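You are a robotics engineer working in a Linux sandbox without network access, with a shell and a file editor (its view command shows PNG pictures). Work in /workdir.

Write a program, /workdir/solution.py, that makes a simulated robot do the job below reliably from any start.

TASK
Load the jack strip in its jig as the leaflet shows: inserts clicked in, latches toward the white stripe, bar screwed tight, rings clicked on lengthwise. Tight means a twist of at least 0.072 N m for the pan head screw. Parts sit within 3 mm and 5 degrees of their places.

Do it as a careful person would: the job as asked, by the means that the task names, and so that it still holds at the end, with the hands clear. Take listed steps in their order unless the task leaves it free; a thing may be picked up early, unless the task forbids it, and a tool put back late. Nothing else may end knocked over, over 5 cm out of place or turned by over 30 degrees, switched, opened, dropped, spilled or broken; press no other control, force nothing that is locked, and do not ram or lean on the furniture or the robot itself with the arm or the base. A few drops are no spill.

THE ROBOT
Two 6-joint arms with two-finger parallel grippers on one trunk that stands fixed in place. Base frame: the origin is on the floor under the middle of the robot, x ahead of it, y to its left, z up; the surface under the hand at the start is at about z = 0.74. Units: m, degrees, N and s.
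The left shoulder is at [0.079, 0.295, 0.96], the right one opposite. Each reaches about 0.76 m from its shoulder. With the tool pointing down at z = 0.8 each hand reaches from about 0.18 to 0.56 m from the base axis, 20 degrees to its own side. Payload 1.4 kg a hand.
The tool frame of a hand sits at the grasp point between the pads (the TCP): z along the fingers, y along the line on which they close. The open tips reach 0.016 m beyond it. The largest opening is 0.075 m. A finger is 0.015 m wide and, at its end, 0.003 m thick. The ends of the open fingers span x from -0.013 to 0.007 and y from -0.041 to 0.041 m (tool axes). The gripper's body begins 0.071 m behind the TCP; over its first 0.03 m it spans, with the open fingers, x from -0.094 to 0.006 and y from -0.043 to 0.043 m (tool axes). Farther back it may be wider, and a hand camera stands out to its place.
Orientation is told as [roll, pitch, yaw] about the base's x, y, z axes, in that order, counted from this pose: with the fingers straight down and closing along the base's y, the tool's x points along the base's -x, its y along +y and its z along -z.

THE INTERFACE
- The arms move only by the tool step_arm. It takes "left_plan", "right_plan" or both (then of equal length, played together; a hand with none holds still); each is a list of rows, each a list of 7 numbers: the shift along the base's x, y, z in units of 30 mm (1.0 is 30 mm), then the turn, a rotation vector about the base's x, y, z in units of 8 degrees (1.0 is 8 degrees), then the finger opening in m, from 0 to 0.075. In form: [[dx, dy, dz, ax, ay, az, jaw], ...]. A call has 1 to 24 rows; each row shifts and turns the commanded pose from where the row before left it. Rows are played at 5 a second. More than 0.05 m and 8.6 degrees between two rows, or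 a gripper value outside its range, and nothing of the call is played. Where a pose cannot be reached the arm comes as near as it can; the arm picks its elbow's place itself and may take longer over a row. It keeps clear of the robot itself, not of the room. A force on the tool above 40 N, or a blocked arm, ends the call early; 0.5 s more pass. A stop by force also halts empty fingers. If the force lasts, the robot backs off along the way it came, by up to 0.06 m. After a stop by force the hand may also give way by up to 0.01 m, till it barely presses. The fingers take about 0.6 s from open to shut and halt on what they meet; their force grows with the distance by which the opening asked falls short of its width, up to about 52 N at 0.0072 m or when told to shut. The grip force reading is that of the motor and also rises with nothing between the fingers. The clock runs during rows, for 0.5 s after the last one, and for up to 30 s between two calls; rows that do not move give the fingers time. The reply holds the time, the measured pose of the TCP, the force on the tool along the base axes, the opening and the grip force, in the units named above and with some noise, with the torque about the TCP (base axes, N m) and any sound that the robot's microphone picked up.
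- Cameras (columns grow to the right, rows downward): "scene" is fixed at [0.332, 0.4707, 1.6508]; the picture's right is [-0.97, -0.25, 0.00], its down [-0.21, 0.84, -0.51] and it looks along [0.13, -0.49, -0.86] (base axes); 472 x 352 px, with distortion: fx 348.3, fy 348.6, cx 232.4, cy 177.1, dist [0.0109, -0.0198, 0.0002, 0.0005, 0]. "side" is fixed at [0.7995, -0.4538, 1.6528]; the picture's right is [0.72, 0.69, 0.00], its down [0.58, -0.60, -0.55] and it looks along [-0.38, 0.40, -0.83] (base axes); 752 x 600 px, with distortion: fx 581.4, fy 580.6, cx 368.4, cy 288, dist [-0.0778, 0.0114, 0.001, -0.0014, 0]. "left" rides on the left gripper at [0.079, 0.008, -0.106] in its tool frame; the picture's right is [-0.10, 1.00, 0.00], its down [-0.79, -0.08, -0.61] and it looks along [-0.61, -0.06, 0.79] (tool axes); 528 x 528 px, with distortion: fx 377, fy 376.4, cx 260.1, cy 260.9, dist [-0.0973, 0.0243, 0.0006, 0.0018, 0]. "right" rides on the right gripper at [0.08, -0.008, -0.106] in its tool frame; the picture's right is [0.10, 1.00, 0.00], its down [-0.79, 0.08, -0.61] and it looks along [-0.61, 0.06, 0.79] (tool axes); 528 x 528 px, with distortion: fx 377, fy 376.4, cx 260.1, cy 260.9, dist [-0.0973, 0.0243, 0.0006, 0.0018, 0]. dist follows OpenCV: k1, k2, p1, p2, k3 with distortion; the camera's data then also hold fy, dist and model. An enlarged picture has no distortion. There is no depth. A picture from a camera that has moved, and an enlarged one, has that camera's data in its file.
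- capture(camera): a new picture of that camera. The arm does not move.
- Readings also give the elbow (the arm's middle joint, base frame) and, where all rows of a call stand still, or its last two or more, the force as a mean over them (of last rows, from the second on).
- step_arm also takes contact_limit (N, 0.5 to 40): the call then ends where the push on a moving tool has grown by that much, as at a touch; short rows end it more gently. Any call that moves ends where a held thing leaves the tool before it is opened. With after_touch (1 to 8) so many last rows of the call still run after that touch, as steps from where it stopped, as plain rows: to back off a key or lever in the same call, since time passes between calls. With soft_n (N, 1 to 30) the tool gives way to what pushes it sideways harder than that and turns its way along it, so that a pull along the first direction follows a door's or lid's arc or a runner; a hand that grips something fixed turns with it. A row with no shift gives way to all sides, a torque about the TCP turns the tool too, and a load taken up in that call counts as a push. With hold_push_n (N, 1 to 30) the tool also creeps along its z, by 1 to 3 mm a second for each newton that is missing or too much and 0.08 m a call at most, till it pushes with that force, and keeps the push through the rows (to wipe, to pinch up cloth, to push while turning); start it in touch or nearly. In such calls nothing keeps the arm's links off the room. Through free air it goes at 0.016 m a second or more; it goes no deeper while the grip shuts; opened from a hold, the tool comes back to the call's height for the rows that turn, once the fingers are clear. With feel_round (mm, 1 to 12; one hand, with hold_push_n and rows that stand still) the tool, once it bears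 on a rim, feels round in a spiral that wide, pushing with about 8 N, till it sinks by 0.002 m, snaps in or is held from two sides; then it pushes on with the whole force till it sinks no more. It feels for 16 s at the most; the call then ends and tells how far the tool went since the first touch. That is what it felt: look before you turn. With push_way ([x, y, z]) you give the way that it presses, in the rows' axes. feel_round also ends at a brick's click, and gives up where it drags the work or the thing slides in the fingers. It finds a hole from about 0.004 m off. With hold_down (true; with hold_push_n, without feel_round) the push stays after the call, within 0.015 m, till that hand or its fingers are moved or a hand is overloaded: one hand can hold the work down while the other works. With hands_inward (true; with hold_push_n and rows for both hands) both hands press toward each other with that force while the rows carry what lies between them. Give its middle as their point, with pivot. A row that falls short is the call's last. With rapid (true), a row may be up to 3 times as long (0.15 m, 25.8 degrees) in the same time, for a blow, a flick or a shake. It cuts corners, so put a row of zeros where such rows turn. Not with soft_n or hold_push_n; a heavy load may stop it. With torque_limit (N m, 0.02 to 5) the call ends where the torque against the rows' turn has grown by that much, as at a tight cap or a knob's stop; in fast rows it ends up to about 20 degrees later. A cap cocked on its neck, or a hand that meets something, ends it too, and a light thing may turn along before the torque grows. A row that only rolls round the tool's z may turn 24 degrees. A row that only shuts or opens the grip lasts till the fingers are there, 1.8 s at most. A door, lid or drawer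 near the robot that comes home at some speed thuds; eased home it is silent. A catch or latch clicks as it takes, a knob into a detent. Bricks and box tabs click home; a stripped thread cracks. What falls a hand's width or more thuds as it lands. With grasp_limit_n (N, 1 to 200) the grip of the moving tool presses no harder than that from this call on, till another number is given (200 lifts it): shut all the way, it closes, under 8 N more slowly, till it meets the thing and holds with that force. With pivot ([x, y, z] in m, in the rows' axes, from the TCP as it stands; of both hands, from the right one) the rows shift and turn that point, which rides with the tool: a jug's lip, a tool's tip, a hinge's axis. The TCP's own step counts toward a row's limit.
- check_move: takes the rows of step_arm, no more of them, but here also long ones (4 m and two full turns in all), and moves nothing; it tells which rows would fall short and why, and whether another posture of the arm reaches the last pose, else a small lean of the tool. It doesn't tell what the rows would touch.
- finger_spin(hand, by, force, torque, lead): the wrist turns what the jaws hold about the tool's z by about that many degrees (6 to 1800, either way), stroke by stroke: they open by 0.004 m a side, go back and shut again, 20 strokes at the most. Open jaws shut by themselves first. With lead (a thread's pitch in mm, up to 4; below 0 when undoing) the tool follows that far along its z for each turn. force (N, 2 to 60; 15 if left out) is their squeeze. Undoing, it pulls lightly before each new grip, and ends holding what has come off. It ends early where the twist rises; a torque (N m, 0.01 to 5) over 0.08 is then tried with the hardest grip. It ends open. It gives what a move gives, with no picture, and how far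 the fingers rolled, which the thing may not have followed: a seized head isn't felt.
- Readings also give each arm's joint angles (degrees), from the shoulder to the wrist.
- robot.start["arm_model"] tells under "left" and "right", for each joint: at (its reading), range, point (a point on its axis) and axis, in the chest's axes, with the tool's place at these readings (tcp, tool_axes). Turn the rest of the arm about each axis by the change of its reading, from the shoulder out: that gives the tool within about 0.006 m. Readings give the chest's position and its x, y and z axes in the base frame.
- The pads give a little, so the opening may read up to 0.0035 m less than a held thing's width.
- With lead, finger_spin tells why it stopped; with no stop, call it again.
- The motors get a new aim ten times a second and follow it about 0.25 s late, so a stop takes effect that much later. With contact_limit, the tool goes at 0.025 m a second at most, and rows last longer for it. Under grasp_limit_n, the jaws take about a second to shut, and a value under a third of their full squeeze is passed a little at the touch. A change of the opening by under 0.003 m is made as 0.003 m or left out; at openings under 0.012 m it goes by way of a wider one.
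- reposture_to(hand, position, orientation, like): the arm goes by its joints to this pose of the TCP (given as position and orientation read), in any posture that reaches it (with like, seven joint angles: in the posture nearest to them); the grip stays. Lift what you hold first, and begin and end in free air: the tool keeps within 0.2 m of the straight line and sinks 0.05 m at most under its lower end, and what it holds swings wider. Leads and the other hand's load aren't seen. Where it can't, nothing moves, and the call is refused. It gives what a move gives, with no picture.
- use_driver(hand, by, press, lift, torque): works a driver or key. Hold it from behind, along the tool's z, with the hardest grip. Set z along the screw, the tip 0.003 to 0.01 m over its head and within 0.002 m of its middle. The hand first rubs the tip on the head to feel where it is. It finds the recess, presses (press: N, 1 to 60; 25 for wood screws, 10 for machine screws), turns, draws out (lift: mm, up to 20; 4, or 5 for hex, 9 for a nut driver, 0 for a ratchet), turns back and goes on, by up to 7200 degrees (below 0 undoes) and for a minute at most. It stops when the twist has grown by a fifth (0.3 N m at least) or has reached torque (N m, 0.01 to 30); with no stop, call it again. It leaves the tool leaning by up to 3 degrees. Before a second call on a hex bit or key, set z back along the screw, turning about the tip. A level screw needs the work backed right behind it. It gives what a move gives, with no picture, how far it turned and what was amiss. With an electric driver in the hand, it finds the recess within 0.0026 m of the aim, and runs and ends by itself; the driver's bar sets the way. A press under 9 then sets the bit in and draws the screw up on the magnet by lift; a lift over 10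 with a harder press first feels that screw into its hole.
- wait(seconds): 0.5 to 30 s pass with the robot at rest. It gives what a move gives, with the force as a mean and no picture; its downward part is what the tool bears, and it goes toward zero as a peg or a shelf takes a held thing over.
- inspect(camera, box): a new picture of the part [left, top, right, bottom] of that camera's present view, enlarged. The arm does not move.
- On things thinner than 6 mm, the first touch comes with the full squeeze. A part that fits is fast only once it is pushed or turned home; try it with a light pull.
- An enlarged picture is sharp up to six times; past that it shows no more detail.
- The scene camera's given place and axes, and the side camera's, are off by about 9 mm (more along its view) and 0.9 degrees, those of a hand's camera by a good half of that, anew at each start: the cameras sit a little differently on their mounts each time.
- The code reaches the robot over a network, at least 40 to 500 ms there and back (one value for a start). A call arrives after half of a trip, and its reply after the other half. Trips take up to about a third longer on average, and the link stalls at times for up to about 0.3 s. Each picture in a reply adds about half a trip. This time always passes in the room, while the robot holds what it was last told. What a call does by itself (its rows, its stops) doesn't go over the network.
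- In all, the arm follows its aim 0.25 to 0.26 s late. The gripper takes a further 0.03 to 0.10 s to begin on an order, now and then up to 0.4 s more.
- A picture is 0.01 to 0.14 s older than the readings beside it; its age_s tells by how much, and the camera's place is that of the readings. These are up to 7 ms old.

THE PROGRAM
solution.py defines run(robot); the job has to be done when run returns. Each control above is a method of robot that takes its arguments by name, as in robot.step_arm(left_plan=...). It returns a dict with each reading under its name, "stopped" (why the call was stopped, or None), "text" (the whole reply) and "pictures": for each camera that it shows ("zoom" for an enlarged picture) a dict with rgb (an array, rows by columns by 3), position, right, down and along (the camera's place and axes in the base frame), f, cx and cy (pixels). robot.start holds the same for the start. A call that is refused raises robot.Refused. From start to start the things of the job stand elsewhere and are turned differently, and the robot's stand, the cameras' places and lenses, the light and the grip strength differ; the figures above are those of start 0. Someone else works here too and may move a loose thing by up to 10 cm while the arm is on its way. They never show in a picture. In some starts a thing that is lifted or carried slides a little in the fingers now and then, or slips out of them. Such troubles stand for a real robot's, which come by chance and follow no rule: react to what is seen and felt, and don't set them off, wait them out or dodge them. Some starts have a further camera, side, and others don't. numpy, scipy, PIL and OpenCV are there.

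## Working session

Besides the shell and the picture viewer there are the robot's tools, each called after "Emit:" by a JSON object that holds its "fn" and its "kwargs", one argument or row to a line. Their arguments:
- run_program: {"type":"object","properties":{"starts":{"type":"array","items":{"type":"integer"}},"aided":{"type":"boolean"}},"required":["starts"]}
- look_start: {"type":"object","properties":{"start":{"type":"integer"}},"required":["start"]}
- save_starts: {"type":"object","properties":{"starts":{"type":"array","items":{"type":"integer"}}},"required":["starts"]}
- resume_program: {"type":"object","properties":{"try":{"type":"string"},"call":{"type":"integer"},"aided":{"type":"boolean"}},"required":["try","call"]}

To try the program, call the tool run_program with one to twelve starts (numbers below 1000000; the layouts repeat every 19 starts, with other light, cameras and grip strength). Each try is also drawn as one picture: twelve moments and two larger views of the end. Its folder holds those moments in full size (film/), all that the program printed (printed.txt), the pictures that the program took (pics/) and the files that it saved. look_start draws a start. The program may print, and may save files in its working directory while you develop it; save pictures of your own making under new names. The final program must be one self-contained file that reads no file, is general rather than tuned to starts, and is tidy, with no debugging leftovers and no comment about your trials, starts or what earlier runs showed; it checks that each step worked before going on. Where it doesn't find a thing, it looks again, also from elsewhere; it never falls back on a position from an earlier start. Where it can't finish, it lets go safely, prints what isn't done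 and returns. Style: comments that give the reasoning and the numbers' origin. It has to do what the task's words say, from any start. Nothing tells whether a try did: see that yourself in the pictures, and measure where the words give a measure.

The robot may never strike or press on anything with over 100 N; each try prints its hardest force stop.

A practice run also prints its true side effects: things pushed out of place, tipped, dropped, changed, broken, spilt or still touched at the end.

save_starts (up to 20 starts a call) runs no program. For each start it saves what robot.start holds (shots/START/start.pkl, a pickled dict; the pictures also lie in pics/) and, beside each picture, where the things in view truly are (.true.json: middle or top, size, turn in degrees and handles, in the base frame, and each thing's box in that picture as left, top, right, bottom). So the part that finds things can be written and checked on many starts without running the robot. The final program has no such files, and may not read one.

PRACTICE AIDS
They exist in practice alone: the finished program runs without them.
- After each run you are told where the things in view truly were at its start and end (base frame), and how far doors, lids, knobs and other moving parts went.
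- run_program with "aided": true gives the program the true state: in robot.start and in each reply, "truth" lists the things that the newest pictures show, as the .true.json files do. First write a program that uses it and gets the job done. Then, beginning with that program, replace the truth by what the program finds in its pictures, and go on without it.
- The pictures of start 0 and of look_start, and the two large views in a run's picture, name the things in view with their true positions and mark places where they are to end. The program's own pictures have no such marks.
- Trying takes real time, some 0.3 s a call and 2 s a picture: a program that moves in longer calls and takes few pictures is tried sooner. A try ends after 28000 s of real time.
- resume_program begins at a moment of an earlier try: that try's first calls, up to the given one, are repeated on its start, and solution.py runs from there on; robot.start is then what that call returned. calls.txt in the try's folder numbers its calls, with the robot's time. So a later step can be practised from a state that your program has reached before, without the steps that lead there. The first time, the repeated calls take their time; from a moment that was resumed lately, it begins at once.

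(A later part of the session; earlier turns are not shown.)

Emit:
{"fn": "run_program", "kwargs": {
  "starts": [35,37,39,40,42,44],
  "aided": true
}}

```text
start 35: the program ran to its end; ended at 544 s after 336 calls; force stops 0; side effects: none; picture: runs/020_start35/film.png
truly, at the start (base frame, m): cable support bar middle [0.562, 0.195, 0.746], turned 2.0 degrees; blue data jack middle [0.384, 0.261, 0.755], turned -79.0 degrees; yellow phone jack middle [0.349, -0.141, 0.755], turned -65.0 degrees; white coax coupler middle [0.434, 0.284, 0.757], turned -123.0 degrees; blue data jack middle [0.555, -0.173, 0.755], turned 23.0 degrees; green fiber coupler middle [0.411, -0.238, 0.756], turned -114.0 degrees; red alarm jack middle [0.485, 0.284, 0.755], turned 98.0 degrees; blue data jack middle [0.535, 0.285, 0.755], turned -109.0 degrees; white coax coupler middle [0.611, -0.153, 0.757], turned -61.0 degrees; yellow phone jack middle [0.455, -0.225, 0.755], turned 34.0 degrees; green fiber coupler middle [0.433, -0.317, 0.756], turned -76.0 degrees; pan head screw middle [0.6, 0.36, 0.757], turned -90.0 degrees; orange cable ring middle [0.6, -0.245, 0.762], turned 0.0 degrees; orange cable ring middle [0.6, -0.295, 0.762], turned 0.0 degrees; cross screwdriver middle [0.519, -0.417, 0.755], turned -4.0 degrees
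truly, at the end (base frame, m): cable support bar middle [0.506, 0.001, 0.81], turned -90.0 degrees; blue data jack middle [0.384, 0.261, 0.755], turned -79.0 degrees; yellow phone jack middle [0.349, -0.141, 0.755], turned -65.0 degrees; white coax coupler middle [0.505, -0.048, 0.778], turned -91.0 degrees; blue data jack middle [0.555, -0.173, 0.755], turned 23.0 degrees; green fiber coupler middle [0.505, 0.01, 0.777], turned -89.0 degrees; red alarm jack middle [0.485, 0.284, 0.755], turned 98.0 degrees; blue data jack middle [0.535, 0.285, 0.755], turned -109.0 degrees; white coax coupler middle [0.611, -0.153, 0.757], turned -61.0 degrees; yellow phone jack middle [0.455, -0.225, 0.755], turned 34.0 degrees; green fiber coupler middle [0.433, -0.317, 0.756], turned -76.0 degrees; pan head screw middle [0.6, 0.36, 0.757], turned -90.0 degrees; orange cable ring middle [0.506, 0.05, 0.826], turned 90.0 degrees; orange cable ring middle [0.505, -0.049, 0.825], turned 90.0 degrees; cross screwdriver middle [0.519, -0.417, 0.755], turned -4.0 degrees
All done.

start 37: the program ran to its end; ended at 819 s after 523 calls; force stops 1, the hardest at 40 N; side effects: none; picture: runs/020_start37/film.png
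truly, at the start (base frame, m): cable support bar middle [0.489, 0.23, 0.746], turned -6.0 degrees; blue data jack middle [0.429, 0.294, 0.755], turned -100.0 degrees; yellow phone jack middle [0.534, -0.227, 0.755], turned -104.0 degrees; white coax coupler middle [0.541, 0.352, 0.757], turned -83.0 degrees; blue data jack middle [0.354, -0.261, 0.755], turned 11.0 degrees; green fiber coupler middle [0.398, -0.317, 0.756], turned -112.0 degrees; red alarm jack middle [0.482, 0.279, 0.755], turned 94.0 degrees; blue data jack middle [0.548, 0.28, 0.755], turned -111.0 degrees; white coax coupler middle [0.583, -0.132, 0.757], turned -105.0 degrees; yellow phone jack middle [0.49, -0.316, 0.755], turned -12.0 degrees; green fiber coupler middle [0.549, -0.302, 0.756], turned -91.0 degrees; pan head screw middle [0.6, 0.36, 0.757], turned -90.0 degrees; orange cable ring middle [0.6, -0.245, 0.762], turned 0.0 degrees; pan head screw middle [0.6, 0.31, 0.757], turned -90.0 degrees; orange cable ring middle [0.6, -0.295, 0.762], turned 0.0 degrees; cross screwdriver middle [0.603, -0.429, 0.755], turned -3.0 degrees
truly, at the end (base frame, m): cable support bar middle [0.505, 0.001, 0.81], turned -90.0 degrees; blue data jack middle [0.429, 0.294, 0.755], turned -100.0 degrees; yellow phone jack middle [0.534, -0.227, 0.755], turned -104.0 degrees; white coax coupler middle [0.505, -0.048, 0.778], turned -90.0 degrees; blue data jack middle [0.354, -0.261, 0.755], turned 11.0 degrees; green fiber coupler middle [0.398, -0.317, 0.756], turned -112.0 degrees; red alarm jack middle [0.482, 0.279, 0.755], turned 94.0 degrees; blue data jack middle [0.548, 0.28, 0.755], turned -111.0 degrees; white coax coupler middle [0.583, -0.132, 0.757], turned -105.0 degrees; yellow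 phone jack middle [0.49, -0.316, 0.755], turned -12.0 degrees; green fiber coupler middle [0.505, 0.01, 0.777], turned -89.0 degrees; pan head screw middle [0.6, 0.36, 0.757], turned -90.0 degrees; orange cable ring middle [0.505, 0.05, 0.826], turned 90.0 degrees; pan head screw middle [0.6, 0.31, 0.757], turned -90.0 degrees; orange cable ring middle [0.505, -0.049, 0.825], turned 89.0 degrees; cross screwdriver middle [0.603, -0.429, 0.755], turned -3.0 degrees
the white insert in port 8: it did not click
the right ring: it missed its hole
All done.

start 39: the program ran to its end; ended at 1016 s after 589 calls; force stops 1, the hardest at 42 N; side effects: none; picture: runs/020_start39/film.png
truly, at the start (base frame, m): cable support bar middle [0.518, 0.201, 0.746], turned 3.0 degrees; blue data jack middle [0.475, 0.277, 0.755], turned -111.0 degrees; yellow phone jack middle [0.374, -0.161, 0.755], turned -98.0 degrees; white coax coupler middle [0.403, 0.245, 0.757], turned -115.0 degrees; blue data jack middle [0.411, -0.19, 0.755], turned 4.0 degrees; green fiber coupler middle [0.415, -0.238, 0.756], turned -100.0 degrees; red alarm jack middle [0.516, 0.27, 0.755], turned 59.0 degrees; blue data jack middle [0.517, 0.343, 0.755], turned -114.0 degrees; white coax coupler middle [0.419, -0.14, 0.757], turned -69.0 degrees; yellow phone jack middle [0.511, -0.232, 0.755], turned 4.0 degrees; green fiber coupler middle [0.627, -0.174, 0.756], turned -97.0 degrees; pan head screw middle [0.6, 0.36, 0.757], turned -90.0 degrees; orange cable ring middle [0.6, -0.245, 0.762], turned 0.0 degrees; pan head screw middle [0.6, 0.31, 0.757], turned -90.0 degrees; orange cable ring middle [0.6, -0.295, 0.762], turned 0.0 degrees; jack strip middle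 [0.505, 0.0, 0.784], turned -90.0 degrees
truly, at the end (base frame, m): cable support bar middle [0.505, 0.0, 0.81], turned -90.0 degrees; blue data jack middle [0.475, 0.277, 0.755], turned -111.0 degrees; yellow phone jack middle [0.374, -0.161, 0.755], turned -98.0 degrees; white coax coupler middle [0.505, -0.048, 0.778], turned -90.0 degrees; blue data jack middle [0.411, -0.19, 0.755], turned 4.0 degrees; green fiber coupler middle [0.415, -0.238, 0.756], turned -100.0 degrees; red alarm jack middle [0.516, 0.27, 0.755], turned 59.0 degrees; blue data jack middle [0.517, 0.343, 0.755], turned -114.0 degrees; white coax coupler middle [0.419, -0.14, 0.757], turned -69.0 degrees; yellow phone jack middle [0.511, -0.232, 0.755], turned 4.0 degrees; green fiber coupler middle [0.505, 0.01, 0.777], turned -90.0 degrees; pan head screw middle [0.6, 0.36, 0.757], turned -90.0 degrees; orange cable ring middle [0.505, 0.05, 0.825], turned 90.0 degrees; pan head screw middle [0.6, 0.31, 0.757], turned -90.0 degrees; orange cable ring middle [0.505, -0.05, 0.825], turned 90.0 degrees; cross screwdriver middle [0.527, -0.436, 0.755], turned 23.0 degrees
the green insert in port 5: it did not click
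the left ring: it did not click
All done.

start 40: the program ran to its end; ended at 595 s after 339 calls; force stops 0; side effects: none; picture: runs/020_start40/film.png
truly, at the start (base frame, m): cable support bar middle [0.519, 0.194, 0.746], turned 16.0 degrees; blue data jack middle [0.452, 0.286, 0.755], turned -56.0 degrees; yellow phone jack middle [0.437, -0.252, 0.755], turned -42.0 degrees; white coax coupler middle [0.536, 0.346, 0.757], turned -77.0 degrees; blue data jack middle [0.495, -0.26, 0.755], turned 11.0 degrees; green fiber coupler middle [0.341, -0.252, 0.756], turned -112.0 degrees; red alarm jack middle [0.507, 0.267, 0.755], turned 71.0 degrees; blue data jack middle [0.489, 0.345, 0.755], turned -136.0 degrees; white coax coupler middle [0.609, -0.145, 0.757], turned -90.0 degrees; yellow phone jack middle [0.466, -0.348, 0.755], turned -8.0 degrees; green fiber coupler middle [0.548, -0.199, 0.756], turned -106.0 degrees; pan head screw middle [0.6, 0.36, 0.757], turned -90.0 degrees; orange cable ring middle [0.6, -0.245, 0.762], turned 0.0 degrees; pan head screw middle [0.6, 0.31, 0.757], turned -90.0 degrees; orange cable ring middle [0.6, -0.295, 0.762], turned 0.0 degrees; cross screwdriver middle [0.584, -0.434, 0.755], turned -20.0 degrees
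truly, at the end (base frame, m): cable support bar middle [0.505, 0.001, 0.81], turned -90.0 degrees; blue data jack middle [0.452, 0.286, 0.755], turned -56.0 degrees; yellow phone jack middle [0.437, -0.252, 0.755], turned -42.0 degrees; white coax coupler middle [0.505, -0.048, 0.778], turned -90.0 degrees; blue data jack middle [0.495, -0.26, 0.755], turned 11.0 degrees; green fiber coupler middle [0.341, -0.252, 0.756], turned -112.0 degrees; red alarm jack middle [0.507, 0.267, 0.755], turned 71.0 degrees; blue data jack middle [0.489, 0.345, 0.755], turned -136.0 degrees; white coax coupler middle [0.609, -0.145, 0.757], turned -90.0 degrees; yellow phone jack middle [0.466, -0.348, 0.755], turned -8.0 degrees; green fiber coupler middle [0.505, 0.01, 0.777], turned -90.0 degrees; pan head screw middle [0.6, 0.36, 0.757], turned -90.0 degrees; orange cable ring middle [0.505, 0.051, 0.825], turned 89.0 degrees; pan head screw middle [0.6, 0.31, 0.757], turned -90.0 degrees; orange cable ring middle [0.505, -0.049, 0.825], turned 89.0 degrees; cross screwdriver middle [0.584, -0.434, 0.755], turned -20.0 degrees
All done.

start 42: the program ran to its end; ended at 881 s after 503 calls; force stops 0; side effects: none; picture: runs/020_start42/film.png
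truly, at the start (base frame, m): cable support bar middle [0.532, 0.198, 0.746], turned -19.0 degrees; blue data jack middle [0.355, 0.176, 0.755], turned -103.0 degrees; yellow phone jack middle [0.403, -0.26, 0.755], turned -73.0 degrees; white coax coupler middle [0.544, 0.359, 0.757], turned -76.0 degrees; blue data jack middle [0.491, -0.306, 0.755], turned 6.0 degrees; green fiber coupler middle [0.409, -0.314, 0.756], turned -119.0 degrees; red alarm jack middle [0.48, 0.283, 0.755], turned 72.0 degrees; blue data jack middle [0.428, 0.32, 0.755], turned -111.0 degrees; white coax coupler middle [0.628, -0.153, 0.757], turned -80.0 degrees; yellow phone jack middle [0.543, -0.343, 0.755], turned -12.0 degrees; green fiber coupler middle [0.552, -0.301, 0.756], turned -61.0 degrees; pan head screw middle [0.6, 0.36, 0.757], turned -90.0 degrees; orange cable ring middle [0.6, -0.245, 0.762], turned 0.0 degrees; pan head screw middle [0.6, 0.31, 0.757], turned -90.0 degrees; orange cable ring middle [0.6, -0.295, 0.762], turned 0.0 degrees; cross screwdriver middle [0.557, -0.428, 0.755], turned -12.0 degrees
truly, at the end (base frame, m): cable support bar middle [0.505, 0.001, 0.81], turned -90.0 degrees; blue data jack middle [0.355, 0.176, 0.755], turned -103.0 degrees; yellow phone jack middle [0.403, -0.26, 0.755], turned -73.0 degrees; white coax coupler middle [0.505, -0.048, 0.778], turned -90.0 degrees; blue data jack middle [0.491, -0.306, 0.755], turned 6.0 degrees; green fiber coupler middle [0.409, -0.314, 0.756], turned -119.0 degrees; red alarm jack middle [0.48, 0.283, 0.755], turned 72.0 degrees; blue data jack middle [0.428, 0.32, 0.755], turned -111.0 degrees; white coax coupler middle [0.628, -0.153, 0.757], turned -80.0 degrees; yellow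 phone jack middle [0.543, -0.343, 0.755], turned -12.0 degrees; green fiber coupler middle [0.505, 0.01, 0.777], turned -90.0 degrees; pan head screw middle [0.6, 0.36, 0.757], turned -90.0 degrees; orange cable ring middle [0.505, 0.051, 0.825], turned 90.0 degrees; pan head screw middle [0.6, 0.31, 0.757], turned -90.0 degrees; orange cable ring middle [0.505, -0.049, 0.825], turned 90.0 degrees; cross screwdriver middle [0.557, -0.428, 0.755], turned -12.0 degrees
the right ring: it missed its hole
the right ring: it missed its hole
All done.

start 44: the program ran to its end; ended at 943 s after 499 calls; force stops 0; side effects: none; picture: runs/020_start44/film.png
truly, at the start (base frame, m): cable support bar middle [0.559, 0.192, 0.746], turned -20.0 degrees; blue data jack middle [0.55, 0.316, 0.755], turned -82.0 degrees; yellow phone jack middle [0.584, -0.161, 0.755], turned -83.0 degrees; white coax coupler middle [0.399, 0.301, 0.757], turned -111.0 degrees; blue data jack middle [0.395, -0.273, 0.755], turned 11.0 degrees; green fiber coupler middle [0.425, -0.336, 0.756], turned -117.0 degrees; red alarm jack middle [0.45, 0.278, 0.755], turned 63.0 degrees; blue data jack middle [0.501, 0.316, 0.755], turned -121.0 degrees; white coax coupler middle [0.663, -0.201, 0.757], turned -53.0 degrees; yellow phone jack middle [0.482, -0.323, 0.755], turned -1.0 degrees; green fiber coupler middle [0.519, -0.217, 0.756], turned -127.0 degrees; pan head screw middle [0.6, 0.36, 0.757], turned -90.0 degrees; orange cable ring middle [0.6, -0.245, 0.762], turned 0.0 degrees; pan head screw middle [0.6, 0.31, 0.757], turned -90.0 degrees; orange cable ring middle [0.6, -0.295, 0.762], turned 0.0 degrees; cross screwdriver middle [0.489, -0.413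, 0.755], turned -15.0 degrees
truly, at the end (base frame, m): cable support bar middle [0.505, 0.001, 0.81], turned -90.0 degrees; blue data jack middle [0.55, 0.316, 0.755], turned -82.0 degrees; yellow phone jack middle [0.584, -0.161, 0.755], turned -83.0 degrees; white coax coupler middle [0.505, -0.049, 0.778], turned -90.0 degrees; blue data jack middle [0.395, -0.273, 0.755], turned 11.0 degrees; green fiber coupler middle [0.425, -0.336, 0.756], turned -117.0 degrees; red alarm jack middle [0.45, 0.278, 0.755], turned 63.0 degrees; blue data jack middle [0.501, 0.316, 0.755], turned -121.0 degrees; white coax coupler middle [0.663, -0.201, 0.757], turned -53.0 degrees; yellow phone jack middle [0.482, -0.323, 0.755], turned -1.0 degrees; green fiber coupler middle [0.505, 0.01, 0.777], turned -90.0 degrees; pan head screw middle [0.6, 0.36, 0.757], turned -90.0 degrees; orange cable ring middle [0.506, 0.05, 0.826], turned 90.0 degrees; pan head screw middle [0.6, 0.31, 0.757], turned -90.0 degrees; orange cable ring middle [0.505, -0.049, 0.825], turned 90.0 degrees; cross screwdriver middle [0.489, -0.413, 0.755], turned -15.0 degrees
the bar: an end is not down in its pocket
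the bar: it is no longer where it was seen
the bar: it missed its pockets
All done.
```

```bash
cd /workdir && ls && wc -l src/* && ls -d 0* tries 2>/dev/null | tail -20
```

```text
build.py
dev
e.py
ed.py
mont.py
old
pics
runs
shots
solution.py
src
start0
tr.py
    10 src/00_head.py
    34 src/05_dev.py
    74 src/10_geometry.py
   132 src/20_shapes.py
   173 src/30_parts.py
   181 src/40_vision.py
    48 src/45_colours.py
   256 src/50_arm.py
    86 src/60_ground.py
   327 src/70_bench.py
   109 src/80_plans.py
   322 src/85_hands.py
   290 src/90_job.py
    15 src/95_run.py
  2057 total
```

```bash
cd /workdir && cat src/90_job* src/95_run*
```

```text
# ---------------------------------------------------------------------------
# The job
# ---------------------------------------------------------------------------

RIM = (POCKET_FLOOR + 4) * MM           # the top of the pockets that take the bar's ends
HEAD = 9 * MM                           # the width of a screw's head
SEATED = (POCKET_FLOOR + BAR_TAB) * MM  # the underside of a screw's head once it bears on the bar


class Step:
    """One part to be put in: its kind, its frame when it is home, and how deep it goes into its hole."""

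    def __init__(self, name, kind, seat, depth):
        self.name, self.kind, self.seat, self.depth = name, kind, seat, depth * MM


def leaflet():
    steps = [Step(f"the {colour} insert in port {port + 1}", colour, shift(0, PORTS[port] * MM, -NOSE * MM), NOSE)
             for colour in INSERT_ORDER for port in range(10) if LOADING[port] == colour]
    steps.append(Step("the bar", "bar", shift(z=POCKET_FLOOR * MM), 4))
    ends = (("left", 1), ("right", -1))
    steps += [Step(f"the {end} screw", "screw", shift(0, s * POST * MM, THREAD * MM), SEATED / MM - THREAD)
              for end, s in ends]
    peg = (POCKET_FLOOR + BAR_HEIGHT - RING_PEG) * MM
    return steps + [Step(f"the {end} ring", "ring", shift(0, s * RING_HOLE * MM, peg) @ spin(Z, 90), RING_PEG)
                    for end, s in ends]


class Job(Hands):
    def install(self, step):
        """Does a step, and tries again where it goes wrong."""
        put_in = {"bar": self.lay_bar, "screw": self.start_screw}.get(step.kind, self.click_in)
        misses = 0
        for attempt in range(10):
            log('STEP', step.name, attempt)  #DEV
            try:
                if attempt:
                    self.recover()
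                misses = misses + 1 if self.held else 0
                thing = self.held or self.choose(step.kind)
                if not thing:
                    break
                if step.kind != "screw" or thing.base is not self.strip:   # a started screw is never pulled at
                    target = self.fetch(thing, step.seat, regrip=misses % 4 == 3)
                    put_in(self.busy, thing, target, step.depth)
                if step.kind == "screw":
                    self.tighten(thing, shift(*step.seat[:2, 3]))
                thing.done = True
                return
            except Trouble as trouble:
                print(f"{step.name}: {trouble}")
                log('TROUBLE', trouble)  #DEV
        raise Trouble(f"gave up on {step.name}")

    def recover(self):
        """Gets the hand clear. If it is empty, something may have moved or fallen, and is looked for."""
        if self.busy:
            with contextlib.suppress(Trouble):
                self.busy.grip(None, rest=2)
                self.check_grip(self.busy)
            if self.held:
                return self.back_off(self.busy, self.busy.tool)
            self.let_go(self.busy, SNUG)
        lost, self.lost = self.lost, None
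        if not lost or lost.base not in (None, self.strip) or not self.search(lost.kind, self.circle(lost.middle)):
            self.survey()

    def choose(self, kind):
        """Places are filled from the left, so the leftmost part of a kind has the shortest way."""
        for _ in range(3):
            loose = [thing for thing in self.things if thing.kind == kind and not thing.done]
            if loose:
                return max(loose, key=lambda thing: (thing.base is self.strip, thing.frame[1, 3]))
            if not self.search(kind, self.sweep()):
                self.survey()
        print(f"no {kind} part is to be seen")

    def free_spot(self, ground):
        """The roomiest spot between the robot and the jig, where both hands reach."""
        spots = [(x, y, TABLE_IN_BASE) for x in (0.34, 0.3, 0.38) for y in (0, 0.04, -0.04, 0.08, -0.08)]
        return shift(*ground.roomiest(carry(self.arms[0].stand, spots))[0, :2])

    def stops(self, thing, ground):
        """Frames in which a thing can be set down on its way."""
        if thing.kind in ("ring", "screw") and lean(thing.frame) < 45:   # upright, they would only fall over
            return []
        rests = resting(thing.kind)[:None if lean(thing.frame) > 45 else 1]   # a hand turns it 90 degrees at a time
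        yaws = (0,) if thing.kind == "bar" else range(0, 360, 30)
        spot = self.free_spot(ground)
        return [spot @ spin(Z, yaw) @ rest for yaw in yaws for rest in rests]

    def stand_down(self):
        """Puts down what is in the hand, and takes both hands clear."""
        if self.held:
            with contextlib.suppress(Trouble):
                tool = self.busy.tool
                frame = self.free_spot(self.ground()) @ spin(Z, -yaw_of(tool)) @ pose(tool[:3, :3]) @ self.hold
                self.set_down(self.busy, shift(z=TABLE - carry(frame, self.held.shape.points)[:, 2].min()) @ frame)
        for arm in self.arms * 2:   # twice, in case a move is cut short
            with contextlib.suppress(Trouble):
                self.park(arm)

    def fetch(self, thing, seat, regrip):
        """Gets a thing into a hand in a grip that can seat it. Returns the frame that it is to have there."""
        ground = self.ground(thing)
        route = Route(self.arms, ground, thing.kind, seat, self.stops(thing, ground))
        for _ in range(5):
            if not self.held:
                self.pick(thing, route)
            target, seated = route.leaving(self.busy, self.hold, self.width, 100 * regrip)
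            if seated:
                return target
            self.set_down(self.busy, target)
            if regrip:   # it may not have gone in because it was the wrong way round
                thing.sure, regrip = 0.0, False
        raise Trouble("no grip will seat it")

    def release(self, arm, thing, target, spare):
        self.let_go(arm, spare)
        thing.frame, thing.base = target, self.strip

    def confirm(self, arm, thing):
        """Measures a thing that was let go on the strip, if need be from other sides too."""
        if not any(self.spot(viewer, thing) for viewer in itertools.chain([arm], self.circle(thing.middle))):
            self.lose(thing, "it is not where it was let go")

    # --- inserts and rings

    def click_in(self, arm, thing, target, depth):
        def entered(miss):   # past the chamfer by more than pictures err
            return miss[2] < depth - 2.7 * MM

        self.offer(arm, target, depth)
        if not self.lower(arm, target, depth, entered):
            arm.rise(7 * MM, pace=2)
            arm.feel_in(28)
            if not arm.clicked and not entered(self.miss(arm, target)):
                raise Trouble("it missed its hole")
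        self.push(arm, 6)
        self.release(arm, thing, target, SNUG)   # no trial pull: the strip would only come out of its jig
        if not arm.clicked:
            self.press_home(arm, thing)
        if not arm.clicked:
            self.confirm(arm, thing)
            log('RELEASED', thing.kind, gap(thing.frame, target) * U)  #DEV
            if gap(thing.frame, target)[2] > 0.8 * MM:   # short of its catch, a part stands 1.2 to 1.7 mm high
                raise Trouble("it did not click")

    @staticmethod
    def push(arm, steps):
        """Pushes down till something clicks. Each step adds about 5 N; a catch takes up to 25 N."""
        relaxed = arm.aim
        for _ in range(steps):
            if arm.clicked or not arm.rise(-5 * MM, pace=2, rest=1):
                break
        arm.move(relaxed, pace=8)

    def press_home(self, arm, thing):
        """Presses on a thing's top with shut fingers. In their grip it may have jammed, or they sat on its neighbour."""
        log('PRESS')  #DEV
        top, rotation = carry(thing.frame, thing.shape.points[:, 2].max() * Z), arm.tool[:3, :3]
        # The more the hand leans, the nearer to the pads' lower edge they touch; from 15 degrees on, at that edge.
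        touch = pose(rotation, top) @ shift(np.clip(27 * rotation[2, 0], -7, 7) * MM, 0, -PAD * MM)
        arm.correct(shift(z=10 * MM) @ touch, pace=5)
        arm.grip(0, rest=3)
        self.tie(arm, thing)
        arm.settle(shift(z=6 * MM) @ touch, 1.2)
        arm.rise(-6 * MM, pace=2)
        self.push(arm, 9)
        self.back_off(arm, touch)

    # --- the bar

    def lay_bar(self, arm, bar, target, depth):
        def down(miss):   # an end that lies on its pocket's rim or chamfer is 2.5 to 4 mm high
            return miss[2] + abs(miss[3]) * POST * MM < 2 * MM

        self.offer(arm, target, depth)
        if not self.lower(arm, target, depth, down):
            raise Trouble("it missed its pockets")
        arm.rise(-3 * MM, pace=2)
        self.release(arm, bar, target, ROOMY)
        fit = self.side_view(bar)
        if fit.score > FAINT:
            bar.frame = fit.frame
        else:
            self.vantage(arm, bar.middle, 0.26, 0)
            self.confirm(arm, bar)
        log('RELEASED', 'bar', gap(bar.frame, target) * U)  #DEV
        if not down(gap(bar.frame, target)):
            raise Trouble("an end is not down in its pocket")
        bar.frame = target

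    # --- the screws

    def start_screw(self, arm, screw, target, depth):
        def entered(miss):   # the fingers may meet the pocket's rim first; a tip inside the countersink drops in
            return miss[2] < depth - 2.7 * MM or (miss[2] < depth and np.linalg.norm(miss[:2]) < 1.5 * MM)

        self.offer(arm, target, depth)
        if not self.lower(arm, target, depth, entered):
            raise Trouble("it missed its hole")
        arm.rise(-2 * MM, pace=2)
        self.release(arm, screw, target, ROOMY)
        self.confirm(arm, screw)
        log('RELEASED', 'screw', gap(screw.frame, target) * U)  #DEV

    def stroke_yaws(self, post):
        """The arm and the yaws, clockwise, of the longest stroke that an upright hand can make over a post.
        The camera faces the strip's middle, so that the fingers' sloping backs stay clear of the bar."""
        yaws, strokes = np.sort(np.arange(25, 160, 5) * np.sign(post[1, 3]))[::-1], []
        for arm in self.arms:
            fine = [arm.reaches([over(post, yaw, RIM + rise) for rise in (0, 10 * MM)], 2) for yaw in yaws]
            strokes.append((arm, yaws[fine]))
        arm, yaws = max(strokes, key=lambda stroke: len(stroke[1]))
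        if len(yaws) < 4:
            raise Trouble("no hand can turn it")
        return arm, yaws

    def swing(self, arm, post, yaw, tips):
        """Turns the open hand about a post."""
        way = [over(post, between, tips) for between in np.linspace(yaw_of(arm.tool), yaw, 8)]
        return arm.play(arm.postures(way)[0], jaw=HEAD + 2 * SNUG)

    def stroke(self, arm, post, yaws, tips, jaw, twist):
        """Turns the open hand back, pinches the head with the pads' ends at a height, turns it clockwise till
        it resists with a twist, and opens again. Returns "turned", "resisted", "empty" or "failed"."""
        if not self.swing(arm, post, yaws[0], tips + 2.5 * MM):
            return "failed"
        start = over(post, yaws[0], tips)
        arm.settle(start, (2, 1.5, 0.6), 5)
        log('stroke', gap(arm.tool, start) * U, tips * 1e3)  #DEV
        if np.linalg.norm(gap(arm.tool, start)[:3]) > 3.5 * MM:
            return "failed"
        smooth = arm.grip(jaw, rest=3)
        if arm.opening > HEAD - PAD_GIVE:
            smooth &= arm.play(arm.postures([over(post, yaw, tips) for yaw in yaws[1:]])[0], torque_limit=twist)
        log('turned', gap(arm.tool, over(post, yaws[-1], tips)) * U)  #DEV
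        gripped, resisted = arm.opening > HEAD - PAD_GIVE, "torque" in (arm.reply["stopped"] or "")
        smooth &= arm.grip(HEAD + 2 * SNUG, rest=2)
        return "empty" if not gripped else "resisted" if resisted else "turned" if smooth else "failed"

    def measure_head(self, arm, screw, post, yaw):
        """Lifts the hand clear and measures how high the screw stands. Tells whether it was seen."""
        clear = over(post, yaw, RIM + 14 * MM)
        way = gap(clear, arm.tool)
        if self.busy is arm and np.linalg.norm(way[:2]) < 20 * MM and lean(arm.tool) > 174:
            arm.correct(shift(z=way[2]) @ arm.tool, pace=5)
            self.swing(arm, post, yaw, RIM + 14 * MM)
        else:
            self.travel(arm, clear, jaw=HEAD + 2 * SNUG)
        arm.reset_aim()
        seen = self.spot(arm, screw)
        screw.frame = shift(z=np.clip(screw.frame[2, 3], SEATED - SCREW_SHANK * MM, THREAD * MM)) @ post
        log('NECK', screw.frame[2, 3] * 1e3 + SCREW_SHANK)  #DEV
        return seen

    def tighten(self, screw, post):
        """The leaflet shows no tool, and the fingers can twist a head with about 0.16 N m before they slip."""
        arm, yaws = self.stroke_yaws(post)
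        crosswise = yaws[abs(abs(yaws) - 90).argmin()]
        turned, stops, result = 0, 0, None
        for _ in range(30):
            if not self.measure_head(arm, screw, post, crosswise) and result == "empty" and turned < 720:
                self.lose(screw, "it fell out of its hole")
            neck = screw.frame[2, 3] + SCREW_SHANK * MM
            tips = max(neck - MM, RIM + 0.6 * MM)
            arm.correct(over(post, crosswise, tips + 3 * MM), pace=4)
            for _ in range(5):
                # The grip is gentle till the thread has caught. Tight is 0.072 N m; the third twist adds a margin.
                result = self.stroke(arm, post, yaws, tips, HEAD - 5 * MM if turned < 360 and not stops else 0,
                                     0.09 if stops < 2 else 0.12)
                log('RESULT', result)  #DEV
                if result != "turned":
                    break
                turned, stops = turned + yaws[0] - yaws[-1], 0
            # One stop may be a finger that caught on the rim; three running, with the head down, are the screw.
            stops += result == "resisted"
            if stops >= 3 and neck < SEATED + 2.2 * MM:
                return self.back_off(arm, arm.tool)
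            if turned > 4000:   # 5.5 mm at a pitch of 0.8 mm take 2500 degrees
                break
        raise Trouble("it does not get tight")


def over(post, yaw, tips):
    """The frame of an upright hand whose pads end at a height over a post."""
    return shift(z=tips + PAD * MM) @ post @ facing(yaw, 0)


def run(robot):
    robot = Recorder(robot)  #DEV
    job, steps = Job(robot), leaflet()
    try:
        job.calibrate()
        job.survey()
        while steps:
            job.install(steps[0])
            steps.pop(0)
    except Trouble as trouble:
        print(trouble)
    finally:
        job.stand_down()
        robot.save()  #DEV
    print("Not done: " + ", ".join(step.name for step in steps) if steps else "All done.")
```

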